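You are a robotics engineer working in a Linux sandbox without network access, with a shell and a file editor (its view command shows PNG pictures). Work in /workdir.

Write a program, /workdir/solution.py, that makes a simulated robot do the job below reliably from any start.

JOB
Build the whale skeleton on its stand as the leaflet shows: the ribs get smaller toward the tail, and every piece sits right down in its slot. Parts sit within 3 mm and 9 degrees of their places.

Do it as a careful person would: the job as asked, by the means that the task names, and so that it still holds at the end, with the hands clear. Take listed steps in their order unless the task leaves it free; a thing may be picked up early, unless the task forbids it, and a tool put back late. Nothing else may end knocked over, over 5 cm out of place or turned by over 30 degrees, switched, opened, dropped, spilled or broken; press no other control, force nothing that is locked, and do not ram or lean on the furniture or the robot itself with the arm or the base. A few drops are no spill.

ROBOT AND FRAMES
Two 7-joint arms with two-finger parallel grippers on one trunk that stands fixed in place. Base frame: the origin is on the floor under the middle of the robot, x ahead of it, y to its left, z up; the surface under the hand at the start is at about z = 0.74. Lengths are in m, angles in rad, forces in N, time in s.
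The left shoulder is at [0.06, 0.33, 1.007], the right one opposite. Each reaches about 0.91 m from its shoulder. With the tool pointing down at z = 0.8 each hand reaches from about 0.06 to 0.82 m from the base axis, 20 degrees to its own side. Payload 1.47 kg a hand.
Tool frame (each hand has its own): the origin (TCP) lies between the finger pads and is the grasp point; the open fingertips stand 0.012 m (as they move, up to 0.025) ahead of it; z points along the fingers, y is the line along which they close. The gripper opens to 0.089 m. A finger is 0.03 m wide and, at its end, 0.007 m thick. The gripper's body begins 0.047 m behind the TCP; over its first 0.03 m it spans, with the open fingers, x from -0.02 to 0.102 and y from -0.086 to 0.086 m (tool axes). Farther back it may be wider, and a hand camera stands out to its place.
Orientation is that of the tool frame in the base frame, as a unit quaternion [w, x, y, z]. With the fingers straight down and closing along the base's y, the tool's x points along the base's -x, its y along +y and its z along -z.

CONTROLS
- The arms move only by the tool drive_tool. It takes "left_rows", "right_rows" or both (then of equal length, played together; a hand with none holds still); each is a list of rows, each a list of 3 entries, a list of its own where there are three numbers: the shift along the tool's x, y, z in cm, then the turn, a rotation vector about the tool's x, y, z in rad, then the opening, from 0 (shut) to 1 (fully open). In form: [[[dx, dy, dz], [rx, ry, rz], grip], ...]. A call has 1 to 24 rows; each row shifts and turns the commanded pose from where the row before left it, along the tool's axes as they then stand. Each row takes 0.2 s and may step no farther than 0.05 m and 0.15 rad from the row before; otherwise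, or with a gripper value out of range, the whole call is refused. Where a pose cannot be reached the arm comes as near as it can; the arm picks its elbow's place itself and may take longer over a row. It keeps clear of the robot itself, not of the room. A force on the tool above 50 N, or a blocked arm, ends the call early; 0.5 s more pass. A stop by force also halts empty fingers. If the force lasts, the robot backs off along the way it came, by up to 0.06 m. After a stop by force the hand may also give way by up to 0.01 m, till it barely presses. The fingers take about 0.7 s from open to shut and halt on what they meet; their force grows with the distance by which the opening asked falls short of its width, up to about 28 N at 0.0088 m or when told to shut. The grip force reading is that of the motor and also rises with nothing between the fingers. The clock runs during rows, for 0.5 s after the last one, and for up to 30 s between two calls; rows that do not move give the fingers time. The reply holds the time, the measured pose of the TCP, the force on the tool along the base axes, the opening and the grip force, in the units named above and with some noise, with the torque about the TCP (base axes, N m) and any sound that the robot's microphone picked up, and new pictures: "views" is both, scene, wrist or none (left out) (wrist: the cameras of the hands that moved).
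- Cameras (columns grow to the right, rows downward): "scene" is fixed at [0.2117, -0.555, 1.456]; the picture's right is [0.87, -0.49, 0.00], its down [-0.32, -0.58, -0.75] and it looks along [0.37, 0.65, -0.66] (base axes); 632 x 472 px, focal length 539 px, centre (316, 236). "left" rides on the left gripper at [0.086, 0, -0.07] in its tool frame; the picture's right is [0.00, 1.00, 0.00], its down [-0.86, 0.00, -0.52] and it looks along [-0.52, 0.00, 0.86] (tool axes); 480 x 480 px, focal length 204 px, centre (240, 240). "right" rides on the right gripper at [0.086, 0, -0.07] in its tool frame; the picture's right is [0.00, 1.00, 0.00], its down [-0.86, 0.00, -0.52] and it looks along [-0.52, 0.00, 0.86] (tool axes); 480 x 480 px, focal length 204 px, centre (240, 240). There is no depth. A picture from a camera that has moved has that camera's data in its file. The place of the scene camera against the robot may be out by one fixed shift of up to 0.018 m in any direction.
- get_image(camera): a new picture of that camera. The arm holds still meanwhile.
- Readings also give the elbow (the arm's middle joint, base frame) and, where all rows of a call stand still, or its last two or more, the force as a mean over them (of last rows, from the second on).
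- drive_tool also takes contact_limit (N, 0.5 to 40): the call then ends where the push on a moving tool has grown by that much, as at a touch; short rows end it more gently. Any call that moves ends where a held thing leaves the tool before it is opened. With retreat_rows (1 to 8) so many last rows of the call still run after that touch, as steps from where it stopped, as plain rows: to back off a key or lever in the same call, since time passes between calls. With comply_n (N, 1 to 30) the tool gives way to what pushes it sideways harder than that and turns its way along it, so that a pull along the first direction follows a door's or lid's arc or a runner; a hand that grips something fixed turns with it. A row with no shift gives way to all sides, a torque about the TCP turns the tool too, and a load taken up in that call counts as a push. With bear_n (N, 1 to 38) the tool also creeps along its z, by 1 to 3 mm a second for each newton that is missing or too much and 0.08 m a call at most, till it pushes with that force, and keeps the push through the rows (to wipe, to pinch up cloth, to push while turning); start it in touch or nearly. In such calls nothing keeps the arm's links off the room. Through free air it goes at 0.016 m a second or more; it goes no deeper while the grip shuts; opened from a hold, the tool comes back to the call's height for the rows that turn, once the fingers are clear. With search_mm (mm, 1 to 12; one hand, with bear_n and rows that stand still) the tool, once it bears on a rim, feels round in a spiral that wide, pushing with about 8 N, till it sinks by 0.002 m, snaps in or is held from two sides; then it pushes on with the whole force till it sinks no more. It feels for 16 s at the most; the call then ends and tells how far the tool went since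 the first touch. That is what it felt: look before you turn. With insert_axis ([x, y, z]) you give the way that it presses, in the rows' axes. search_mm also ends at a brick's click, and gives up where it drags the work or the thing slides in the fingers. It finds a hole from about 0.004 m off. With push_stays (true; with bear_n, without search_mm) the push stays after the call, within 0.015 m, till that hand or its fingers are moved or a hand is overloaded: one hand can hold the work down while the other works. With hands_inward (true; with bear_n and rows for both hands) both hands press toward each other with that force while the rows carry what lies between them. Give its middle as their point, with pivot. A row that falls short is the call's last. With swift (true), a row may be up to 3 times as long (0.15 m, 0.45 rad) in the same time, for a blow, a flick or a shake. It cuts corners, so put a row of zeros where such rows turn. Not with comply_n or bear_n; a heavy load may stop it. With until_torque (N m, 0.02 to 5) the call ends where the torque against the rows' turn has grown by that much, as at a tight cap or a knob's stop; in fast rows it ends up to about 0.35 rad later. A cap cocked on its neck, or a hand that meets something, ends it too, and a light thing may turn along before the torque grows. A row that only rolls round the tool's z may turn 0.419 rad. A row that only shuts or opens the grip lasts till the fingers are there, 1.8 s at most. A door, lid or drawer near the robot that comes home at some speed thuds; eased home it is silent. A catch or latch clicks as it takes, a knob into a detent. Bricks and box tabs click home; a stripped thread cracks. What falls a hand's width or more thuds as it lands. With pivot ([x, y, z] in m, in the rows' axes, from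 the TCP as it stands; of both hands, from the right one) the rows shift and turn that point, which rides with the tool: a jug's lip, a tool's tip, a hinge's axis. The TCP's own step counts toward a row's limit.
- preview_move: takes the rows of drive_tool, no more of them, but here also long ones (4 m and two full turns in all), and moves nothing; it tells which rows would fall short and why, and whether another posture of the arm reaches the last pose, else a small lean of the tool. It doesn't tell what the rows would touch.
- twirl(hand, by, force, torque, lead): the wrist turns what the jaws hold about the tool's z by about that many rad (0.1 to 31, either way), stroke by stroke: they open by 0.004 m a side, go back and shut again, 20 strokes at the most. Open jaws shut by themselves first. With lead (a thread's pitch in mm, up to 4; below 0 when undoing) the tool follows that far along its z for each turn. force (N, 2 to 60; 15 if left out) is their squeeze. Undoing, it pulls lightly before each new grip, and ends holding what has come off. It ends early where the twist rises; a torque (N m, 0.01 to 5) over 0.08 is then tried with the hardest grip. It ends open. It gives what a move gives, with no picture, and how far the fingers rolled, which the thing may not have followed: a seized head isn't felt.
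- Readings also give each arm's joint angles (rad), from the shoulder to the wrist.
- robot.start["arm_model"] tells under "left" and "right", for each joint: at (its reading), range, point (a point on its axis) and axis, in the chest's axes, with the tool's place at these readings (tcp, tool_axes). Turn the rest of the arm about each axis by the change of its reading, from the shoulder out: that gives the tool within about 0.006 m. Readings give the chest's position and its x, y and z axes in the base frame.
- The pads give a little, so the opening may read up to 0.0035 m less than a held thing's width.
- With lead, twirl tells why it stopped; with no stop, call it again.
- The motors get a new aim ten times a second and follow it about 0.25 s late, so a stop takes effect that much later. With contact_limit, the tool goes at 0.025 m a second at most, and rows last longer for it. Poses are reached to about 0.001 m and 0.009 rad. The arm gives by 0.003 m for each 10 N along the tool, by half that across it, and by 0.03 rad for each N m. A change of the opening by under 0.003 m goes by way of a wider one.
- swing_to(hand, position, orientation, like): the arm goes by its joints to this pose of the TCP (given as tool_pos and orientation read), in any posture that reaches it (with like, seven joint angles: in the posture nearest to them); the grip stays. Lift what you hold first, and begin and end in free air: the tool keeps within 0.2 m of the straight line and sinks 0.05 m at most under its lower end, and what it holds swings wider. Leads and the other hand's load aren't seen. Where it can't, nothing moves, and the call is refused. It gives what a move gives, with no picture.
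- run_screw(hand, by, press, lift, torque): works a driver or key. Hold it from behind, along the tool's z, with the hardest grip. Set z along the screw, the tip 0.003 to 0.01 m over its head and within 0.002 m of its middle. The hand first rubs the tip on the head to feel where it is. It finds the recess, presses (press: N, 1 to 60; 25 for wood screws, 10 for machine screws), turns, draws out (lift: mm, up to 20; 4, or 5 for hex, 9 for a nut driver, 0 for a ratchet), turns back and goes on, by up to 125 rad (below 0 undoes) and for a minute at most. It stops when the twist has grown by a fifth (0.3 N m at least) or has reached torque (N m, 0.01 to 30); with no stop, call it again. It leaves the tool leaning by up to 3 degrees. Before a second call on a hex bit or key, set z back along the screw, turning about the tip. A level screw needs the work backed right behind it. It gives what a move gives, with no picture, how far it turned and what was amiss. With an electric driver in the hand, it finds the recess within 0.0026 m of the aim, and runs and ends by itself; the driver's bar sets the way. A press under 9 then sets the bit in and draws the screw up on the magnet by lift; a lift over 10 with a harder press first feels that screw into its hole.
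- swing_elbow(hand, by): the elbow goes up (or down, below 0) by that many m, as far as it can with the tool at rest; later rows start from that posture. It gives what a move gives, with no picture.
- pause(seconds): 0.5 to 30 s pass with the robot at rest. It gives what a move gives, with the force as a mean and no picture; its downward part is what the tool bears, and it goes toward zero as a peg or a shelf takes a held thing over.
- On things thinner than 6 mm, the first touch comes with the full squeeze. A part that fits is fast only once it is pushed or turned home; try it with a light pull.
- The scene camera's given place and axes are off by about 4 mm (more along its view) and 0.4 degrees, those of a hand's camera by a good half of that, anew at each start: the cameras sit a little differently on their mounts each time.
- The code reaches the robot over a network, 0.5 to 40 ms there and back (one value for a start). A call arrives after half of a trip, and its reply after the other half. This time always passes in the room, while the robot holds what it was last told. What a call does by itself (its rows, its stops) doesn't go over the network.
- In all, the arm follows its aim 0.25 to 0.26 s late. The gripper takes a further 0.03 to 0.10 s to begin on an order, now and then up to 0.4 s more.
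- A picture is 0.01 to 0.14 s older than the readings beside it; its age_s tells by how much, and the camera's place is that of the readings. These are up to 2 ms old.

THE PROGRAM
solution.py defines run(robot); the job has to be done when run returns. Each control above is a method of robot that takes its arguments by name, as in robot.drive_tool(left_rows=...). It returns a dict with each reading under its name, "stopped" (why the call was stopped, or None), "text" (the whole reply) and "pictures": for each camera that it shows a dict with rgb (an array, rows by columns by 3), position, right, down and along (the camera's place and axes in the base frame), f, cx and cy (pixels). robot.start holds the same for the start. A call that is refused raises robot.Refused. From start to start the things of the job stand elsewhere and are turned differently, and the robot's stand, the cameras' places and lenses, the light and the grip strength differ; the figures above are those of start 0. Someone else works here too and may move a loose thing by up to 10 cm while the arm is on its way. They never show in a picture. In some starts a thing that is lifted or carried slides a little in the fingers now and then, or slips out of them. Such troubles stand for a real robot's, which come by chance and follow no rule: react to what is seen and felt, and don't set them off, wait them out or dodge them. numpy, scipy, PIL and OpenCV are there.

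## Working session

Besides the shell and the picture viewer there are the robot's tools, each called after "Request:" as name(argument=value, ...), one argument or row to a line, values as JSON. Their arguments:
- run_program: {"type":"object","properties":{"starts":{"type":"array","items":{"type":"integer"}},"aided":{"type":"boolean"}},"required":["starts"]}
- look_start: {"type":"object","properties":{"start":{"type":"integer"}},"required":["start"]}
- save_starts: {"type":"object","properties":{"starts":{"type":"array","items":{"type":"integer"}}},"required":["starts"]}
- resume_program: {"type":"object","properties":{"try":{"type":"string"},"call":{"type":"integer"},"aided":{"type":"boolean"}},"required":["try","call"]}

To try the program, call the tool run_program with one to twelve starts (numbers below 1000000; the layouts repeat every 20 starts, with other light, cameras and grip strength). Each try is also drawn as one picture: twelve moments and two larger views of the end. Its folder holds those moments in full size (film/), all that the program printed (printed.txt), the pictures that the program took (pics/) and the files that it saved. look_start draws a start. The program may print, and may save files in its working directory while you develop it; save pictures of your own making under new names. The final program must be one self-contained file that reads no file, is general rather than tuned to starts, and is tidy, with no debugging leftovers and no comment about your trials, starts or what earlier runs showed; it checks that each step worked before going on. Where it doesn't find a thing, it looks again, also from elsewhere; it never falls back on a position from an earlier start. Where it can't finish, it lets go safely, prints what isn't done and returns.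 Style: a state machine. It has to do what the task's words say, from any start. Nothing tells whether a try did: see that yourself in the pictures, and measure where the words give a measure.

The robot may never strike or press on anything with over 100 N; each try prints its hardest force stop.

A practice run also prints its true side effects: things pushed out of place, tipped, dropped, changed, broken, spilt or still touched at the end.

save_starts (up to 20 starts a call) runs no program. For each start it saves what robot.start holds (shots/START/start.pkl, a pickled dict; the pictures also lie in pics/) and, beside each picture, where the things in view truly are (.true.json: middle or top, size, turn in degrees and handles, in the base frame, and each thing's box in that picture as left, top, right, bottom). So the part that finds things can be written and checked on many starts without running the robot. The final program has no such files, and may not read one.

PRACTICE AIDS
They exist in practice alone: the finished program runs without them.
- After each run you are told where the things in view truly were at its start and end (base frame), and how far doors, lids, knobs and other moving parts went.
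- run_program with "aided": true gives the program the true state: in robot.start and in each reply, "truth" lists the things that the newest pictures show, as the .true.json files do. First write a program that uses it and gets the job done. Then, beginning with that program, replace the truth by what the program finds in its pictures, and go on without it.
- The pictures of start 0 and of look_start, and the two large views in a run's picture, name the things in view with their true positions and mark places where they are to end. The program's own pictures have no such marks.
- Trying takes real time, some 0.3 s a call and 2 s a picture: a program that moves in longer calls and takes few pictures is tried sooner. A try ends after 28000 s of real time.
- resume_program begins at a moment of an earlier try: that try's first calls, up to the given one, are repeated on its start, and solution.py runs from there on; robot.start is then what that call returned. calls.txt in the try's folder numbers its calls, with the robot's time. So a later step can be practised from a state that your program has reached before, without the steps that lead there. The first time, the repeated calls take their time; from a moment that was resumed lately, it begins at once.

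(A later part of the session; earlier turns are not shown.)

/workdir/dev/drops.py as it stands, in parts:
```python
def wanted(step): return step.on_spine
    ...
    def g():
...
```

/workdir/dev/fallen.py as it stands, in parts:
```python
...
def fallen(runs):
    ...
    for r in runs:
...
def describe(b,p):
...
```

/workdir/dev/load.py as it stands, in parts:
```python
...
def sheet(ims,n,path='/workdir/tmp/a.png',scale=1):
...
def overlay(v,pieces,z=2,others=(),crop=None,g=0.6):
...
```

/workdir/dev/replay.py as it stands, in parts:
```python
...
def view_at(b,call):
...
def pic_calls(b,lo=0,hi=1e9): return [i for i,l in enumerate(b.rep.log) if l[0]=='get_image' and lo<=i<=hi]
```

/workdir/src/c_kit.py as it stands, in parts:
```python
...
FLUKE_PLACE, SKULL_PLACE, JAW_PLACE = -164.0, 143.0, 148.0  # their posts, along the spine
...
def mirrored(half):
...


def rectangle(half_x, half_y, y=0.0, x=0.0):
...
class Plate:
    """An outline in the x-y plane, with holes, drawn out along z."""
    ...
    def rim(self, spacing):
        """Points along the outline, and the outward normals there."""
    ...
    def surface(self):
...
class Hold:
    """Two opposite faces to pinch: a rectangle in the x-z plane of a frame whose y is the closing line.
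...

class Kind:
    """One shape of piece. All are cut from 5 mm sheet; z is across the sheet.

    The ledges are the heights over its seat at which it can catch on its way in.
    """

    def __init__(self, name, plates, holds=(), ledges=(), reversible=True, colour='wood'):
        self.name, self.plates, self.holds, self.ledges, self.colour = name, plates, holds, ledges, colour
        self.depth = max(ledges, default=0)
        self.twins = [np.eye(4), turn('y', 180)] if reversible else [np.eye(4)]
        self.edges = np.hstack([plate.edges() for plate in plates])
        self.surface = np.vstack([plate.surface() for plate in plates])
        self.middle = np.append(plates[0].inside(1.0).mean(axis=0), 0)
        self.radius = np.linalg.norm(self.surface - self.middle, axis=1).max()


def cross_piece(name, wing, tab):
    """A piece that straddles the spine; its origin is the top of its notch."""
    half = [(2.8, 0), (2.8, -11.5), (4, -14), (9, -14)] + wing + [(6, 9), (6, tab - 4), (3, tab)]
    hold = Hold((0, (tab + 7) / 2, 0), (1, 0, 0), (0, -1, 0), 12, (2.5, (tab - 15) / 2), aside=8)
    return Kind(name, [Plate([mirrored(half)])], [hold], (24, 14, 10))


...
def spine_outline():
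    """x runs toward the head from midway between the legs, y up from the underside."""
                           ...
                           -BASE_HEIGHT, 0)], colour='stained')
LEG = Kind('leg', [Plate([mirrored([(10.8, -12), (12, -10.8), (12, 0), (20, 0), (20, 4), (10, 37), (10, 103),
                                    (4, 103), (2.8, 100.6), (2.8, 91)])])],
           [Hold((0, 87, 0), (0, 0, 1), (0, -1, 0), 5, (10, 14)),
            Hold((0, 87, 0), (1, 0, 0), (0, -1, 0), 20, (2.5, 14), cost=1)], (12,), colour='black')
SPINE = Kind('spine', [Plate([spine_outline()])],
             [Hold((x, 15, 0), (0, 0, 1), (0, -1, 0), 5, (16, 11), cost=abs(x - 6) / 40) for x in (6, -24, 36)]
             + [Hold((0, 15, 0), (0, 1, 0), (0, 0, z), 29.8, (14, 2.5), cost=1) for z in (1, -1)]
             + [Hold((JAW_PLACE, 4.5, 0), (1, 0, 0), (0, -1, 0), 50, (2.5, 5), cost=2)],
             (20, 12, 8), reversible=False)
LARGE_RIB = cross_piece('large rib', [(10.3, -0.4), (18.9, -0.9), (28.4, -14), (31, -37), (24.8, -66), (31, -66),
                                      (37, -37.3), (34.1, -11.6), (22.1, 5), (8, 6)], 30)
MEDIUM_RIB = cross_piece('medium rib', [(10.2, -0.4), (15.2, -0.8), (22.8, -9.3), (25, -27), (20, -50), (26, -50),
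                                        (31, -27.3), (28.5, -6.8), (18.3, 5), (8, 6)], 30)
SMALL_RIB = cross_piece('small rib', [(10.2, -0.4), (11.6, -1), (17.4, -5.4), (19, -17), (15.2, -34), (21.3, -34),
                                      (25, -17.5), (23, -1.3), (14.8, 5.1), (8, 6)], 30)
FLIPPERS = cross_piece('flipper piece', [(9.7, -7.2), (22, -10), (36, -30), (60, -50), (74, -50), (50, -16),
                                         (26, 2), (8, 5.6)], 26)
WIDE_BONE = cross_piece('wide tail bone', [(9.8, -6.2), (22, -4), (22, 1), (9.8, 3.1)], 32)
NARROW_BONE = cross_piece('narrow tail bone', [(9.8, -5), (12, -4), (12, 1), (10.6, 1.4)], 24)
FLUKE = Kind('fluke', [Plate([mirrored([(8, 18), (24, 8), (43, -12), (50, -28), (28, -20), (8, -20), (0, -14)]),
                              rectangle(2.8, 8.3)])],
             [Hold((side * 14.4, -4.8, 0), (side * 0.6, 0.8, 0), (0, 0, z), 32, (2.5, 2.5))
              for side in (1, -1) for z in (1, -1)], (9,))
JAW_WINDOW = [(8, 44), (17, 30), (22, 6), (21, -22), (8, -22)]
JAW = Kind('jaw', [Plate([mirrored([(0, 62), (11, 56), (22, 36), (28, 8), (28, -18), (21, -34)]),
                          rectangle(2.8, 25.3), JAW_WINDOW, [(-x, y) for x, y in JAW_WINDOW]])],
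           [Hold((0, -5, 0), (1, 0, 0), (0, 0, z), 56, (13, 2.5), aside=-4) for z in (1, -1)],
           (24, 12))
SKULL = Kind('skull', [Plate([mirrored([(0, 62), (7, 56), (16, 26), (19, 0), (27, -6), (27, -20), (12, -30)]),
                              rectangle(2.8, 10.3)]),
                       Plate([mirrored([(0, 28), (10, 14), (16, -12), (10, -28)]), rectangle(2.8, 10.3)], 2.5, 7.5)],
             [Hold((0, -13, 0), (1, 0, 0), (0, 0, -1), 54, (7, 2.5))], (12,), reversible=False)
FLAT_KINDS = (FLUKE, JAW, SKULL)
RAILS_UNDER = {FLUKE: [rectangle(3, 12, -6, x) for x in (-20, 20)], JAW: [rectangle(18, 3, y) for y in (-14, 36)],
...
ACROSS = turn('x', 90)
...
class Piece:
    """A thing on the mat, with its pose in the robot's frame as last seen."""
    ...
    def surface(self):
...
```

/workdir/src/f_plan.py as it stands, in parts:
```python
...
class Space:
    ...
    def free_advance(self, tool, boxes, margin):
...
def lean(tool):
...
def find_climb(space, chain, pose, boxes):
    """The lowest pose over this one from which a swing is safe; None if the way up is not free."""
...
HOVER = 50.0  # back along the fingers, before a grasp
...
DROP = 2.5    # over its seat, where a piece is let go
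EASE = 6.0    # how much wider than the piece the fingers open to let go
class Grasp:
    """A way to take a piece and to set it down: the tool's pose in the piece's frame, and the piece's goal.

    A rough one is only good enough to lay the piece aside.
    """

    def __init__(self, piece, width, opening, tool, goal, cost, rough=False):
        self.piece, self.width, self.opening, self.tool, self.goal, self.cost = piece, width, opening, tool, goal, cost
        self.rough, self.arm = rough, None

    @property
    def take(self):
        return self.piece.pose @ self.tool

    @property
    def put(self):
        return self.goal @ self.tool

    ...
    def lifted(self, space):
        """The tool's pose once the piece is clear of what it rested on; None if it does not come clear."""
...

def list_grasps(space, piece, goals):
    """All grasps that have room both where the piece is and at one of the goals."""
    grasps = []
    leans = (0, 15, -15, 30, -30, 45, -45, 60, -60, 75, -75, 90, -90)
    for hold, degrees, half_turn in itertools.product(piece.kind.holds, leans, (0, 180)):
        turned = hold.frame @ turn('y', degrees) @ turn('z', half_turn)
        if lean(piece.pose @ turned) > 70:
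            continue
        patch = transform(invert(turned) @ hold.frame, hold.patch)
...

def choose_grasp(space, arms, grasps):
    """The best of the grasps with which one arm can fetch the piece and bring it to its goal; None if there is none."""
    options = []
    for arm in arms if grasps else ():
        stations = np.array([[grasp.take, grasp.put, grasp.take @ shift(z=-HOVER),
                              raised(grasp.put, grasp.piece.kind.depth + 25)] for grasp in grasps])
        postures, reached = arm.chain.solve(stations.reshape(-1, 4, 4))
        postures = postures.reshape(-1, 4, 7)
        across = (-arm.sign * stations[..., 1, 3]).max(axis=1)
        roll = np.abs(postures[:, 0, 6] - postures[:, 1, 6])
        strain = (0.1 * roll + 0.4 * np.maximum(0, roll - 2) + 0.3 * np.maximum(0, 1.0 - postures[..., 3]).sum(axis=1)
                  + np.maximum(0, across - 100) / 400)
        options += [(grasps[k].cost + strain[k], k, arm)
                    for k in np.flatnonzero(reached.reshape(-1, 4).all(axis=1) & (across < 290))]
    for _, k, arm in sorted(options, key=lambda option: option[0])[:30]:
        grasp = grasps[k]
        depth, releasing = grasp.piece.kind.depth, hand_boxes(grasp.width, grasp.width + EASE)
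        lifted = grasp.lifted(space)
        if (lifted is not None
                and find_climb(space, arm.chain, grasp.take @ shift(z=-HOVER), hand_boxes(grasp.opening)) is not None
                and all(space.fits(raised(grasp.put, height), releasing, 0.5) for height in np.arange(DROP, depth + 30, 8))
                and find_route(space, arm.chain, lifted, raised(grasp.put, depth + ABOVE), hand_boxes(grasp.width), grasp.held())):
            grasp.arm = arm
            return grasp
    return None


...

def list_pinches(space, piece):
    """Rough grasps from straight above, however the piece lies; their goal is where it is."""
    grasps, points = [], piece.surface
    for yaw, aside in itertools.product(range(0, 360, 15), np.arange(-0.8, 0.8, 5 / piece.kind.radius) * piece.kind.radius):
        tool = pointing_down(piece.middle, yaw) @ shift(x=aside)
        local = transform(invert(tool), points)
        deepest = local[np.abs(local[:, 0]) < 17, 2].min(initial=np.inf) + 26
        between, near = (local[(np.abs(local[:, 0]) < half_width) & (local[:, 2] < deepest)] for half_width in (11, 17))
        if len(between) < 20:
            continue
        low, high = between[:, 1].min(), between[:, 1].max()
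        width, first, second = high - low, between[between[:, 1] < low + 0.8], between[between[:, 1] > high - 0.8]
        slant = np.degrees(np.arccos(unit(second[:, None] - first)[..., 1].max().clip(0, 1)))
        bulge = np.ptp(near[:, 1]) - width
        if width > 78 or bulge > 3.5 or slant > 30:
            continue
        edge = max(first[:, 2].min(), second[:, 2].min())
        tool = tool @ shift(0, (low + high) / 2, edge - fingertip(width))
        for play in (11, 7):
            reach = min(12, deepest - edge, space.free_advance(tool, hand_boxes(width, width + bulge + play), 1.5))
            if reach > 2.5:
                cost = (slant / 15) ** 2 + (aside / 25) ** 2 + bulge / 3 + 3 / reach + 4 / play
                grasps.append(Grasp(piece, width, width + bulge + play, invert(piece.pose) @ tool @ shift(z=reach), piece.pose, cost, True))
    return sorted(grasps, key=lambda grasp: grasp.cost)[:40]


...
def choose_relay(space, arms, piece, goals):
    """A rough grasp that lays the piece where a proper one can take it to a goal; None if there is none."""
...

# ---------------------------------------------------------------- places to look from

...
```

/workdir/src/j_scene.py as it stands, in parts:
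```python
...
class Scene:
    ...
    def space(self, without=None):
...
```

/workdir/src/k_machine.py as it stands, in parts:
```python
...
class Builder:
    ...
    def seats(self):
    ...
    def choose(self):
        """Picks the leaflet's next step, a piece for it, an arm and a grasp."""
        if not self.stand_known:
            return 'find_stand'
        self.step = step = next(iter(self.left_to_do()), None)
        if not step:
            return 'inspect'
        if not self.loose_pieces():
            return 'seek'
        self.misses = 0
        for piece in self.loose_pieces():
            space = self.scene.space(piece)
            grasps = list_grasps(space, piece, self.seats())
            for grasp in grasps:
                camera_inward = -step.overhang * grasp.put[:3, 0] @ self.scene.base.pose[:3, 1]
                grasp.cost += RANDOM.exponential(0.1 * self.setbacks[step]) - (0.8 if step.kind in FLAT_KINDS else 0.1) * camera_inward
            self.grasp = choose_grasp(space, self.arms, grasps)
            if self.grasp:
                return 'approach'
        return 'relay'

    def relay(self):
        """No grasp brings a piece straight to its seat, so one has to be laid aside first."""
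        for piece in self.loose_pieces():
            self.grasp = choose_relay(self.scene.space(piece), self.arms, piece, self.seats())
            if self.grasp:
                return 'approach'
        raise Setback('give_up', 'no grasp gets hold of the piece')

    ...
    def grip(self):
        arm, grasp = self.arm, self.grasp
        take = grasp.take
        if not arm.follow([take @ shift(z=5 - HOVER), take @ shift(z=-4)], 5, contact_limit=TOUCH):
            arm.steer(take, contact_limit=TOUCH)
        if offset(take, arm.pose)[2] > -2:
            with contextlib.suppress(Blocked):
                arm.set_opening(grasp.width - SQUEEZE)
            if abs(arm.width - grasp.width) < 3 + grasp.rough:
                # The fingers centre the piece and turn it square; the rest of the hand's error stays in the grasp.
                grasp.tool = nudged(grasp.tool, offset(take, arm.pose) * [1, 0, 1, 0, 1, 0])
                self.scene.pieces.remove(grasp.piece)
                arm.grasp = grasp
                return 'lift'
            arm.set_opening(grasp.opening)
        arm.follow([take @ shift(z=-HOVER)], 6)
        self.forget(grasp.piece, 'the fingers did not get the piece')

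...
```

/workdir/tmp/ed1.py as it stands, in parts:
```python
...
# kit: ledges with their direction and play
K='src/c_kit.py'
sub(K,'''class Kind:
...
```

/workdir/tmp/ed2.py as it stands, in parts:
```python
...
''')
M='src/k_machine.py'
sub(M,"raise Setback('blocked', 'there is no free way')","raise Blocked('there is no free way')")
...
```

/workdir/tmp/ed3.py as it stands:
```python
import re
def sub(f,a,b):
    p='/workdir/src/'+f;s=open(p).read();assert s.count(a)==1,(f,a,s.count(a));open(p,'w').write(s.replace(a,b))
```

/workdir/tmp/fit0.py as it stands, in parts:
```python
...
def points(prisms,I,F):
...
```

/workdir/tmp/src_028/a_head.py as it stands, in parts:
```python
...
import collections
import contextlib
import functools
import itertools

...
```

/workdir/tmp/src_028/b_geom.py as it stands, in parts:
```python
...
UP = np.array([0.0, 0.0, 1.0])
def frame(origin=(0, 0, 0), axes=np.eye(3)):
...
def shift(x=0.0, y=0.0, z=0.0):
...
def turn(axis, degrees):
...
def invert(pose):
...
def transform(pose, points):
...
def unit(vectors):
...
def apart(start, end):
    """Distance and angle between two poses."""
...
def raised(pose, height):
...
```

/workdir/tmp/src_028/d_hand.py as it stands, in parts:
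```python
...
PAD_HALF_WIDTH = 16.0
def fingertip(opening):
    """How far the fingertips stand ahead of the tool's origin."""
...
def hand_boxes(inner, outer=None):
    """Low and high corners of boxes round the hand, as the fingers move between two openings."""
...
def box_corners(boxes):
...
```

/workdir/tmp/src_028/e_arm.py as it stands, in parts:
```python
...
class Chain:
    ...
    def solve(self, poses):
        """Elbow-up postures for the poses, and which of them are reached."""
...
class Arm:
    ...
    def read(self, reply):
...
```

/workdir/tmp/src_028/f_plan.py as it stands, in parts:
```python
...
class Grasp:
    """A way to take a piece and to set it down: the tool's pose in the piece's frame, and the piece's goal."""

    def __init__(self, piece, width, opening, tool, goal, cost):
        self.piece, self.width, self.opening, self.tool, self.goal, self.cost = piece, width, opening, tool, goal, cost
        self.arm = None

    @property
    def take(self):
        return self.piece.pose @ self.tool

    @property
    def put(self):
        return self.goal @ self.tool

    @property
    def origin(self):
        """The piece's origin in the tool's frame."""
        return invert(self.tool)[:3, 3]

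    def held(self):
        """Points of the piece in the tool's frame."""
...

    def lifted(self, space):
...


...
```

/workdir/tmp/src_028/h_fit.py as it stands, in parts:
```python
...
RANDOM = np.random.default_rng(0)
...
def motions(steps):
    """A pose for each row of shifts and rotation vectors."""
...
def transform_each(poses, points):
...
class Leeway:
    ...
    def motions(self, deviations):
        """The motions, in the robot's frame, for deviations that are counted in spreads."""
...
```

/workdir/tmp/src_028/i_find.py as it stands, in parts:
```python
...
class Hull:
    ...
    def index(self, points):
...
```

```bash
cd /workdir && cat > tmp/ed4.py <<'E'
exec(open('/workdir/tmp/ed3.py').read())
sub('c_kit.py','''class Kind:
    """One shape of piece. All are cut from 5 mm sheet; z is across the sheet.

    The ledges are the heights over its seat at which it can catch on its way in.
    """

    def __init__(self, name, plates, holds=(), ledges=(), reversible=True, colour='wood'):
        self.name, self.plates, self.holds, self.ledges, self.colour = name, plates, holds, ledges, colour
''','''def edge_holds(middle, closing, width, half_length, **options):
    """The holds on two opposite edges of a sheet, one from each face."""
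    return [Hold((*middle, 0), (*closing, 0), (0, 0, z), width, (half_length, 2.5), **options) for z in (1, -1)]


def both_sides(middle, closing, width, half_length):
    """Edge holds with their mirror images."""
    return [hold for side in (1, -1)
            for hold in edge_holds(np.multiply(middle, (side, 1)), np.multiply(closing, (side, 1)), width, half_length)]


class Kind:
    """One shape of piece. All are cut from 5 mm sheet; z is across the sheet.

    Rough holds only serve to move a fallen piece. The ledges are the heights over its seat at which
    a piece can catch on its way in.
    """

    def __init__(self, name, plates, holds=(), rough_holds=(), ledges=(), reversible=True, colour='wood'):
        self.name, self.plates, self.ledges, self.colour = name, plates, ledges, colour
        self.holds, self.rough_holds = holds, rough_holds
''')
sub('c_kit.py','''def cross_piece(name, wing, tab):''','''def cross_piece(name, wing, tab, wing_holds):''')
sub('c_kit.py','''    return Kind(name, [Plate([mirrored(half)])], [hold], (24, 14, 10))
''','''    lengthwise = edge_holds((0, (tab - 14) / 2), (0, 1), tab + 14, 9)
    return Kind(name, [Plate([mirrored(half)])], [hold], lengthwise + wing_holds, (24, 14, 10))


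def rib(name, bow):
    x, y = max(bow)
    return cross_piece(name, bow, 30, edge_holds((0, y), (1, 0), 2 * x, 6, cost=0.5)
                       + both_sides(np.mean(bow[3:7], axis=0), (1, -0.22), 6, 5))
''')
s=open('/workdir/src/c_kit.py').read()
a=s.index("LEG = Kind('leg'");b=s.index('FLAT_KINDS = (')
s=s[:a]+'''LEG = Kind('leg', [Plate([mirrored([(10.8, -12), (12, -10.8), (12, 0), (20, 0), (20, 4), (10, 37), (10, 103),
                                    (4, 103), (2.8, 100.6), (2.8, 91)])])],
           [Hold((0, 87, 0), (0, 0, 1), (0, -1, 0), 5, (10, 14)),
            Hold((0, 87, 0), (1, 0, 0), (0, -1, 0), 20, (2.5, 14), cost=1)],
           edge_holds((0, 55), (1, 0), 20, 6) + edge_holds((0, 2), (1, 0), 40, 4, cost=0.5), (12,), colour='black')
SPINE = Kind('spine', [Plate([spine_outline()])],
             [Hold((x, 15, 0), (0, 0, 1), (0, -1, 0), 5, (16, 11), cost=abs(x - 6) / 40) for x in (6, -24, 36)]
             + [Hold((JAW_PLACE, 4.5, 0), (1, 0, 0), (0, -1, 0), 50, (2.5, 5), cost=2)],
             edge_holds((0, 15), (0, 1), 29.8, 8) + both_sides((36, 14.5), (0, 1), 29, 8), (20, 12, 8), reversible=False)
LARGE_RIB = rib('large rib', [(10.3, -0.4), (18.9, -0.9), (28.4, -14), (31, -37), (24.8, -66), (31, -66),
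                              (37, -37.3), (34.1, -11.6), (22.1, 5), (8, 6)])
MEDIUM_RIB = rib('medium rib', [(10.2, -0.4), (15.2, -0.8), (22.8, -9.3), (25, -27), (20, -50), (26, -50),
                                (31, -27.3), (28.5, -6.8), (18.3, 5), (8, 6)])
SMALL_RIB = rib('small rib', [(10.2, -0.4), (11.6, -1), (17.4, -5.4), (19, -17), (15.2, -34), (21.3, -34),
                              (25, -17.5), (23, -1.3), (14.8, 5.1), (8, 6)])
FLIPPERS = cross_piece('flipper piece', [(9.7, -7.2), (22, -10), (36, -30), (60, -50), (74, -50), (50, -16), (26, 2), (8, 5.6)],
                       26, both_sides((43, -23), (0.735, 0.678), 19.8, 6))
WIDE_BONE = cross_piece('wide tail bone', [(9.8, -6.2), (22, -4), (22, 1), (9.8, 3.1)], 32, edge_holds((0, -1.5), (1, 0), 44, 4))
NARROW_BONE = cross_piece('narrow tail bone', [(9.8, -5), (12, -4), (12, 1), (10.6, 1.4)], 24, edge_holds((0, -1.5), (1, 0), 24, 4))
FLUKE = Kind('fluke', [Plate([mirrored([(8, 18), (24, 8), (43, -12), (50, -28), (28, -20), (8, -20), (0, -14)]),
                              rectangle(2.8, 8.3)])],
             both_sides((14.4, -4.8), (0.6, 0.8), 32, 2.5), edge_holds((0, -1), (0, 1), 38, 11), (9,))
JAW_WINDOW = [(8, 44), (17, 30), (22, 6), (21, -22), (8, -22)]
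JAW = Kind('jaw', [Plate([mirrored([(0, 62), (11, 56), (22, 36), (28, 8), (28, -18), (21, -34)]),
                          rectangle(2.8, 25.3), JAW_WINDOW, [(-x, y) for x, y in JAW_WINDOW]])],
           edge_holds((0, -5), (1, 0), 56, 13, aside=-4),
           edge_holds((0, 0), (1, 0), 16, 12) + both_sides((24.6, -4), (1, 0), 6.8, 11), (24, 12))
SKULL = Kind('skull', [Plate([mirrored([(0, 62), (7, 56), (16, 26), (19, 0), (27, -6), (27, -20), (12, -30)]),
                              rectangle(2.8, 10.3)]),
                       Plate([mirrored([(0, 28), (10, 14), (16, -12), (10, -28)]), rectangle(2.8, 10.3)], 2.5, 7.5)],
             edge_holds((0, -13), (1, 0), 54, 7), edge_holds((0, 14), (1, 0), 38, 8), (12,), reversible=False)
'''+s[b:]
open('/workdir/src/c_kit.py','w').write(s)

s=open('/workdir/src/f_plan.py').read()
a=s.index("def list_grasps(");b=s.index('def choose_grasp(')
s=s[:a]+'''def list_grasps(space, piece, holds, goals):
    """All grasps by the holds that have room both where the piece is and at one of the goals."""
    grasps = []
    leans = (0, 15, -15, 30, -30, 45, -45, 60, -60, 75, -75, 90, -90)
    for hold, degrees, half_turn in itertools.product(holds, leans, (0, 180)):
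        turned = hold.frame @ turn('y', degrees) @ turn('z', half_turn)
        usable_goals = [goal for goal in goals if lean(goal @ turned) < 80]
        if lean(piece.pose @ turned) > 70 or not usable_goals:
            continue
        patch = transform(invert(turned) @ hold.frame, hold.patch)
        releasing = hand_boxes(hold.width, hold.width + EASE)
        for aside, play in itertools.product(hold.aside + np.arange(-20, 13, 4), (14, 7)):
            tool, opening = turned @ shift(-aside, 0, -fingertip(hold.width)), hold.width + play
            on_pads = np.abs(patch[:, 0] + aside) < PAD_HALF_WIDTH - 1
            if on_pads.sum() < (14 if hold in piece.kind.holds else len(patch)):
                continue
            least = max(np.sort(patch[on_pads, 2])[13], patch[:, 2].min() + 2.5)
            closing = hand_boxes(hold.width + 1.5, opening)
            advance = min(patch[:, 2].max() + (6 if piece.kind in FLAT_KINDS or abs(piece.pose[2, 2]) > 0.5 else 0.5),
                          free_advance(tool, closing[:14], piece.kind.surface, 0.1) + 1.0,
                          free_advance(tool, closing[14:], piece.kind.surface, 2.0))
            if advance > least:
                advance = min(advance, space.free_advance(piece.pose @ tool, hand_boxes(hold.width, opening), 1.5))
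            for goal in usable_goals if advance > least else ():
                reach = min(advance, space.free_advance(raised(goal @ tool, DROP), releasing, 1.0))
                if reach > least:
                    cost = (hold.cost + np.log(len(patch) / np.sum(on_pads & (patch[:, 2] < reach)))
                            + abs(aside - hold.aside) / 20 + (14 - play) / 20 + 0.05 * max(0, patch[:, 2].max() + 6 - reach)
                            + (lean(piece.pose @ tool) / 50) ** 2 + (lean(goal @ tool) / 50) ** 2)
                    grasps.append(Grasp(piece, hold.width, opening, tool @ shift(z=reach), goal, cost))
    return grasps


'''+s[b:]
a=s.index("def list_pinches(");b=s.index('# ---------------------------------------------------------------- places to look from')
s=s[:a]+'''def tipped(pose, point, direction, wanted, limit):
    """The pose turned about a point, by at most limit, to bring a direction nearer to the one wanted."""
    angle = min(np.arccos(np.clip(unit(direction) @ unit(wanted), -1, 1)), np.radians(limit))
    return frame(point, Rotation.from_rotvec(angle * unit(np.cross(direction, wanted))).as_matrix()) @ frame(-point) @ pose


def levelled(hold, pose):
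    """A hold with its closing line as near to level as still grips, and down at the lower of its two faces."""
    square = pose @ hold.frame
    level = tipped(square, square[:3, 3], square[:3, 1], square[:3, 1] * (1 - UP), 12 + np.degrees(np.arctan(4 / hold.width)))
    slant = np.radians(apart(square, level)[1])
    other = copy.copy(hold)
    other.frame = invert(pose) @ raised(level, -hold.width / 2 * np.sin(slant))
    other.width, other.cost = hold.width * np.cos(slant) + 5 * np.sin(slant), hold.cost + 3 * slant
    return other


def list_rough_holds(piece):
    """All holds of a piece, the same with the hand more upright, and one on the faces at its highest point."""
    holds = piece.kind.holds + piece.kind.rough_holds
    top, down = piece.kind.surface[piece.surface[:, 2].argmax()], unit(-piece.pose[2, :3] * (1 - UP) + 1e-6)
    return (holds + [levelled(hold, piece.pose) for hold in holds if 0.07 < abs(piece.pose[2, :3] @ hold.frame[:3, 1]) < 0.7]
            + [Hold(top * (1 - UP) + 7 * down, UP, down, 5, (4, 6))])


def on_floor(space, pose, points):
    return raised(pose, space.floor - transform(pose, points)[:, 2].min())


def list_clearings(space, kind, attitude):
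    """The roomiest poses on the mat for a piece in an attitude, with any heading."""
    resting = on_floor(space, frame(-transform(attitude, kind.middle)) @ attitude, kind.surface)
    spots = transform(space.mat.pose, RANDOM.uniform(-1, 1, (4000, 3)) * np.append(space.mat.half_size, 0)) * (1 - UP)
    poses = motions(np.c_[spots, RANDOM.uniform(0, 2 * np.pi, (len(spots), 1)) * UP]) @ resting
    rims = transform_each(poses, np.pad(kind.plates[0].rim(8)[0], ((0, 0), (0, 1))))
    to_things = cKDTree(space.points[space.points[:, 2] < space.floor + 70, :2]).query(rims[..., :2], distance_upper_bound=35)[0]
    to_edge = (space.mat.half_size - np.abs(transform(invert(space.mat.pose), rims)[..., :2])).min(axis=2)
    room = np.minimum(np.minimum(to_things, to_edge).min(axis=1), 35)
    return [poses[k] for k in np.argsort(RANDOM.uniform(0, 15, len(room)) - room)[:30] if room[k] > 5]


def choose_standing(space, arms, piece):
    """A grasp that stands a piece up on the mat; an upturned skull is stood on its nose so that it falls cap up."""
    if piece.kind in FLAT_KINDS and not (piece.kind is SKULL and piece.pose[2, 2] < 0):
        return None
    goals = list_clearings(space, piece.kind, turn('x', -75) if piece.kind is SKULL else ACROSS)
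    return choose_grasp(space, arms, list_grasps(space, piece, piece.kind.holds, goals))


def choose_laying(space, arms, piece, seats):
    """A rough grasp that lays a piece flat where it can be taken properly."""
    kind, normal = piece.kind, piece.pose[:3, 2] * np.copysign(1, piece.pose[2, 2])
    flat, release = (tipped(piece.pose, piece.middle, normal, UP, limit) for limit in (90, 35))
    pinches = list_grasps(space, piece, list_rough_holds(piece), [raised(release, 300)])
    grasps, places = [], 0
    for pose in list_clearings(space, kind, flat) if pinches else ():
        lying = Piece(kind, pose)
        onward = (choose_grasp(space, arms, list_grasps(space, lying, kind.holds, seats))
                  or choose_standing(space, arms, lying))
        for pinch in sorted(pinches, key=lambda pinch: pinch.cost)[:50] if onward else ():
            hand = transform(pinch.tool, box_corners(hand_boxes(pinch.width, pinch.width + EASE)).reshape(-1, 3))
            goal = on_floor(space, pose @ invert(flat) @ release, np.vstack([kind.surface, hand]))
            grasps.append(Grasp(piece, pinch.width, pinch.opening, pinch.tool, goal, pinch.cost + onward.cost))
        places += bool(onward)
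        if places == 5:
            break
    return choose_grasp(space, arms, grasps)


'''+s[b:]
s=s.replace('''    """A way to take a piece and to set it down: the tool's pose in the piece's frame, and the piece's goal.

    A rough one is only good enough to lay the piece aside.
    """

    def __init__(self, piece, width, opening, tool, goal, cost, rough=False):
        self.piece, self.width, self.opening, self.tool, self.goal, self.cost = piece, width, opening, tool, goal, cost
        self.rough, self.arm = rough, None
''','''    """A way to take a piece and to set it down: the tool's pose in the piece's frame, and the piece's goal."""

    def __init__(self, piece, width, opening, tool, goal, cost):
        self.piece, self.width, self.opening, self.tool, self.goal, self.cost = piece, width, opening, tool, goal, cost
        self.arm = None
        self.relay = False  # whether the goal is a place on the mat, and not the piece's seat
''')
open('/workdir/src/f_plan.py','w').write(s)
sub('a_head.py','import contextlib\n','import contextlib\nimport copy\n')
sub('k_machine.py','list_grasps(space, piece, self.seats())','list_grasps(space, piece, step.kind.holds, self.seats())')
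sub('k_machine.py','''            self.grasp = choose_relay(self.scene.space(piece), self.arms, piece, self.seats())
            if self.grasp:
''','''            space = self.scene.space(piece)
            self.grasp = choose_standing(space, self.arms, piece) or choose_laying(space, self.arms, piece, self.seats())
            if self.grasp:
                self.grasp.relay = True
''')
s=open('/workdir/src/k_machine.py').read().replace('grasp.rough','grasp.relay');open('/workdir/src/k_machine.py','w').write(s)
E
python3 tmp/ed4.py; sed -i 's/grasp.rough/grasp.relay/' dev/drops.py; cat > tmp/r2.py <<'E'
exec(open('/workdir/dev/fallen.py').read())
part=int(sys.argv[1]);only=sys.argv[2:]
def show(g): return f'{g.arm.side[0]} cost {g.cost:.1f} w {g.width:.1f} lean {lean(g.take):.0f} {lean(g.put):.0f} to {(invert(b.scene.base.pose)@g.goal)[:2,3].round()}' if g else '---'
for i,(run,call,b,p) in enumerate(fallen(['031'])):
    if (i%2!=part and part<2) or only and f'{run[-3:]}:{call}' not in only: continue
    t=time.time();sp=b.scene.space(p);g=choose_grasp(sp,b.arms,list_grasps(sp,p,p.kind.holds,b.seats()));how='direct'
    if not g: how='stand';g=choose_standing(sp,b.arms,p)
    if not g: how='lay';g=choose_laying(sp,b.arms,p,b.seats())
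    print(run[-3:],call,describe(b,p),how,show(g),f'{time.time()-t:.0f}s',flush=True)
E
export OMP_NUM_THREADS=1 OPENBLAS_NUM_THREADS=1; (timeout 560 python3 tmp/r2.py 0 > tmp/o1.txt 2>&1 & timeout 560 python3 tmp/r2.py 1 > tmp/o2.txt 2>&1; wait); sort -k1,1 -k2,2n tmp/o1.txt tmp/o2.txt
```

```text
100 234 large rib   at [ 26. 249.  14.]   tilt  30 up  0.50 head     0 low   7.4 direct l cost 2.7 w 12.0 lean 0 60 to [-0. 72.] 1s
100 311 large rib   at [118. 341. -10.]   tilt   0 up  0.00 head    -0 low   9.5 lay l cost 3.5 w 44.0 lean 0 0 to [ -83. -199.] 24s
100 383 medium rib  at [ 19. 163.  -6.]   tilt  20 up  0.34 head   -86 low  -0.2 lay --- 14s
100 452 small rib   at [144. 296.   9.]   tilt  90 up  1.00 head   -15 low  -0.5 direct l cost 0.3 w 12.0 lean 0 0 to [  0. -18.] 2s
100 518 small rib   at [-55. 153.   4.]   tilt  90 up  0.10 head   -65 low  -0.1 lay l cost 4.6 w 5.0 lean 15 38 to [ -20. -212.] 6s
100 567 flipper pie at [ 89. -67.  17.]   tilt  90 up  1.00 head   101 low  -0.1 direct l cost 0.3 w 12.0 lean 5 0 to [ 0. 90.] 2s
100 642 wide tail b at [-106.  152.   -2.] tilt  90 up  1.00 head  -105 low  -0.3 direct l cost 0.3 w 12.0 lean 0 0 to [  0. -54.] 2s
100 711 wide tail b at [-70. -75.  -3.]   tilt  90 up  1.00 head   -63 low  -0.6 direct r cost 0.5 w 12.0 lean 15 15 to [  0. -72.] 1s
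100 787 wide tail b at [-138.   -6.  -20.] tilt   0 up -0.00 head  -171 low  -0.3 direct r cost 3.7 w 12.0 lean 30 60 to [  0. -90.] 1s
100 1119 fluke       at [ -65. -314.  -10.] tilt   0 up  0.00 head    88 low   9.5 direct r cost 0.8 w 32.0 lean 0 0 to [   0. -164.] 1s
100 1189 jaw         at [ 144. -295.  -10.] tilt   0 up  0.00 head    88 low   9.3 direct r cost 0.4 w 56.0 lean 15 15 to [  0. 148.] 1s
100 1274 skull       at [  19. -211.  -14.] tilt   0 up -0.01 head  -104 low  -0.2 lay --- 30s
103 207 large rib   at [ -9. 157.  -2.]   tilt  17 up  0.26 head  -117 low   0.7 lay l cost 5.2 w 44.0 lean 40 30 to [ -61. -207.] 32s
103 283 large rib   at [-16. 274.  -8.]   tilt   0 up  0.00 head    -4 low  10.9 stand l cost 3.8 w 12.0 lean 15 75 to [ -66. -241.] 4s
103 332 medium rib  at [ 31. 245.  -6.]   tilt   4 up  0.06 head   178 low  10.7 lay l cost 4.3 w 62.0 lean 4 0 to [ -65. -231.] 10s
103 405 small rib   at [-127.  245.  -15.] tilt  17 up -0.29 head  -180 low  -4.8 lay l cost 4.5 w 6.0 lean 17 0 to [ -24. -213.] 7s
103 474 flipper pie at [ 66. -69.  11.]   tilt  90 up  1.00 head    21 low  -0.3 direct l cost 0.3 w 12.0 lean 0 0 to [-0. 90.] 2s
103 551 wide tail b at [-83. 150. -13.]   tilt  12 up -0.21 head     3 low   0.8 lay --- 3s
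103 624 wide tail b at [-76.  -2. -15.]   tilt  10 up  0.18 head     0 low   1.3 lay r cost 4.1 w 44.0 lean 10 0 to [ -22. -227.] 10s
103 676 narrow tail at [-85.  66. -14.]   tilt  14 up -0.22 head   -32 low   1.0 lay --- 5s
103 752 fluke       at [ -61. -305.   -9.] tilt   0 up -0.00 head    83 low   9.9 direct r cost 0.8 w 32.0 lean 0 0 to [  -0. -164.] 1s
103 833 jaw         at [ 140. -299.  -10.] tilt   0 up -0.00 head    88 low   9.8 direct r cost 1.4 w 56.0 lean 30 30 to [  0. 148.] 1s
103 916 skull       at [  42. -295.   -9.] tilt   0 up  0.00 head    91 low   9.9 direct l cost 1.0 w 54.0 lean 30 30 to [  0. 143.] 1s
107 198 large rib   at [ 22. 335.  15.]   tilt  30 up  0.50 head  -176 low   7.8 direct l cost 3.9 w 12.0 lean 1 60 to [ 0. 72.] 1s
107 269 large rib   at [-165.  337.  -27.] tilt  16 up -0.28 head   177 low -19.6 lay r cost 4.0 w 6.3 lean 1 16 to [ -41. -228.] 58s
107 340 medium rib  at [-63. 344.  -9.]   tilt   1 up -0.01 head  -180 low   9.9 direct r cost 3.5 w 12.0 lean 45 45 to [-0. 18.] 1s
107 419 medium rib  at [106. 246.  -9.]   tilt   0 up -0.00 head    -0 low  10.2 lay r cost 4.0 w 44.0 lean 0 0 to [ -25. -240.] 36s
107 466 small rib   at [112. 300. -13.]   tilt  10 up -0.17 head   180 low   0.7 lay r cost 4.8 w 6.0 lean 10 0 to [ -23. -215.] 24s
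107 536 flipper pie at [105. -97.  11.]   tilt  90 up  1.00 head  -179 low   0.3 direct r cost 0.3 w 12.0 lean 0 0 to [ 0. 90.] 2s
107 617 wide tail b at [-79. -69. -15.]   tilt  14 up -0.15 head    25 low   0.2 lay --- 27s
107 684 wide tail b at [-89.  71. -11.]   tilt  25 up -0.33 head   -49 low  -0.4 lay --- 18s
107 734 narrow tail at [-122.   77.  -13.] tilt  17 up -0.29 head   180 low   0.4 direct r cost 3.7 w 12.0 lean 62 45 to [   0. -108.] 0s
107 811 narrow tail at [ -88. -181.  -15.] tilt  24 up -0.12 head   -85 low   0.2 lay l cost 5.1 w 38.0 lean 11 15 to [ -47. -195.] 16s
107 861 fluke       at [ -42. -267.  -19.] tilt   0 up -0.00 head    93 low   0.3 direct r cost 0.9 w 32.0 lean 0 0 to [  -0. -164.] 1s
107 934 jaw         at [ 143. -298.   -9.] tilt   0 up  0.00 head    85 low  10.1 direct r cost 0.1 w 56.0 lean 0 0 to [ -0. 148.] 1s
107 1010 skull       at [  38. -253.  -11.] tilt   8 up -0.14 head    91 low   0.5 direct r cost 0.0 w 54.0 lean 8 0 to [ -0. 143.] 1s
111 199 large rib   at [ 24. 187.   7.]   tilt  90 up -0.59 head  -104 low  -0.1 lay l cost 4.2 w 5.0 lean 0 35 to [ -13. -229.] 29s
111 273 large rib   at [-53. 339.  14.]   tilt  30 up  0.50 head     0 low   7.8 direct l cost 3.5 w 12.0 lean 0 60 to [ 0. 36.] 1s
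111 320 medium rib  at [ 22. 317. -14.]   tilt  11 up -0.11 head    73 low   0.6 stand l cost 4.2 w 12.0 lean 23 75 to [ -56. -203.] 2s
111 490 small rib   at [112. 300. -13.]   tilt  10 up -0.17 head  -180 low   0.7 stand r cost 4.8 w 12.0 lean 40 60 to [ -29. -202.] 3s
111 563 flipper pie at [ 60. -47.   1.]   tilt  11 up  0.18 head   167 low  11.4 lay r cost 3.5 w 19.8 lean 11 0 to [ -40. -226.] 37s
111 613 wide tail b at [-86. -74. -13.]   tilt  13 up -0.22 head    -4 low   0.5 lay --- 3s
111 688 wide tail b at [-90. 120.  -2.]   tilt  90 up  1.00 head   157 low   0.2 direct r cost 0.3 w 12.0 lean 0 0 to [  0. -72.] 2s
111 906 fluke       at [ -31. -257.  -19.] tilt   0 up -0.00 head    90 low   0.4 direct r cost 0.9 w 32.0 lean 0 0 to [   0. -164.] 1s
111 975 jaw         at [ 145. -298.   -9.] tilt   0 up  0.00 head    90 low  10.3 direct r cost 0.1 w 56.0 lean 0 0 to [  0. 148.] 1s
111 1051 skull       at [  54. -256.   -7.] tilt  13 up  0.19 head   -57 low   0.5 lay --- 61s
112 185 large rib   at [ 22. 341.  14.]   tilt  29 up  0.49 head   180 low   8.3 stand l cost 3.2 w 12.0 lean 1 60 to [ -33. -207.] 3s
112 254 large rib   at [  7. 196. -13.]   tilt  10 up -0.11 head  -115 low   0.9 lay --- 8s
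112 301 medium rib  at [ 10. 341.  -4.]   tilt  10 up -0.17 head   180 low   8.9 lay --- 15s
112 369 small rib   at [-132.  238.  -17.] tilt  16 up -0.28 head  -170 low  -6.0 lay --- 18s
112 437 flipper pie at [ 98. -66.  -6.]   tilt   0 up  0.00 head    -1 low  13.2 lay r cost 3.1 w 12.0 lean 0 0 to [ -23. -242.] 23s
112 491 wide tail b at [-69. -18.  -2.]   tilt  90 up  1.00 head   -34 low   0.7 direct r cost 1.0 w 12.0 lean 30 30 to [ -0. -54.] 2s
112 569 wide tail b at [-82. 149. -13.]   tilt  12 up -0.20 head     0 low   1.1 lay --- 3s
112 649 narrow tail at [-89.  75. -13.]   tilt  16 up -0.28 head    -1 low   1.3 lay --- 3s
112 727 fluke       at [ -28. -288.  -13.] tilt  12 up -0.17 head    76 low   1.0 direct r cost 0.9 w 32.0 lean 12 0 to [   0. -164.] 1s
112 798 jaw         at [ 139. -296.   -9.] tilt   0 up  0.00 head    91 low  10.5 direct r cost 0.3 w 56.0 lean 15 15 to [  0. 148.] 1s
112 880 skull       at [  -4. -316.  -19.] tilt   0 up  0.00 head   101 low   0.5 direct r cost 1.2 w 54.0 lean 0 0 to [  0. 143.] 1s
```

```bash
cd /workdir && cat > tmp/r3.py <<'E'
exec(open('/workdir/dev/fallen.py').read())
only=sys.argv[1:] or '100:383 100:1274 103:551 103:676 107:617 107:684 111:613 111:1051 112:254 112:301 112:369 112:569 112:649'.split();ims=[]
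for run,call,b,p in fallen(['031']):
    if f'{run[-3:]}:{call}' not in only: continue
    sp=b.scene.space(p);normal=p.pose[:3,2]*np.copysign(1,p.pose[2,2]);release=tipped(p.pose,p.middle,normal,UP,35)
    P=sorted(list_grasps(sp,p,list_rough_holds(p),[raised(release,300)]),key=lambda g:g.cost)
    why=collections.Counter()
    for g in P[:50]:
        ok=[a for a in b.arms if a.chain.solve([g.take,g.take@shift(z=-HOVER)])[1].all() and -a.sign*g.take[1,3]<290]
        why['reach' if not ok else 'lift' if g.lifted(sp) is None else 'climb' if all(find_climb(sp,a.chain,g.take@shift(z=-HOVER),hand_boxes(g.opening)) is None for a in ok) else 'ok']+=1
    print(run[-3:],call,describe(b,p),'z',p.pose[2,2].round(2),len(P),dict(why),flush=True)
    c=pic_calls(b,0,call)[-3];im=np.ascontiguousarray(overlay(view_at(b,c),[p],z=2,crop=360));cv2.putText(im,f'{run[-3:]}:{call}',(3,14),0,.5,(255,0,0));ims.append(im)
sheet(ims,5,scale=.83)
E
python3 tmp/r3.py
```

```text
100 383 medium rib  at [ 19. 163.  -6.]   tilt  20 up  0.34 head   -86 low  -0.2 z 0.94 14 {'ok': 6, 'climb': 4, 'reach': 4}
100 1274 skull       at [  19. -211.  -14.] tilt   0 up -0.01 head  -104 low  -0.2 z -1.0 48 {'ok': 34, 'lift': 8, 'climb': 6}
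103 551 wide tail b at [-83. 150. -13.]   tilt  12 up -0.21 head     3 low   0.8 z 0.98 0 {}
103 676 narrow tail at [-85.  66. -14.]   tilt  14 up -0.22 head   -32 low   1.0 z -0.97 0 {}
107 617 wide tail b at [-79. -69. -15.]   tilt  14 up -0.15 head    25 low   0.2 z -0.97 4 {'ok': 4}
107 684 wide tail b at [-89.  71. -11.]   tilt  25 up -0.33 head   -49 low  -0.4 z -0.91 6 {'lift': 6}
111 613 wide tail b at [-86. -74. -13.]   tilt  13 up -0.22 head    -4 low   0.5 z -0.98 0 {}
111 1051 skull       at [  54. -256.   -7.] tilt  13 up  0.19 head   -57 low   0.5 z -0.97 154 {'ok': 50}
112 254 large rib   at [  7. 196. -13.]   tilt  10 up -0.11 head  -115 low   0.9 z 0.98 0 {}
112 301 medium rib  at [ 10. 341.  -4.]   tilt  10 up -0.17 head   180 low   8.9 z -0.98 2 {'reach': 2}
112 369 small rib   at [-132.  238.  -17.] tilt  16 up -0.28 head  -170 low  -6.0 z 0.96 75 {'ok': 40, 'reach': 6, 'climb': 4}
112 569 wide tail b at [-82. 149. -13.]   tilt  12 up -0.20 head     0 low   1.1 z 0.98 0 {}
112 649 narrow tail at [-89.  75. -13.]   tilt  16 up -0.28 head    -1 low   1.3 z -0.96 0 {}
```

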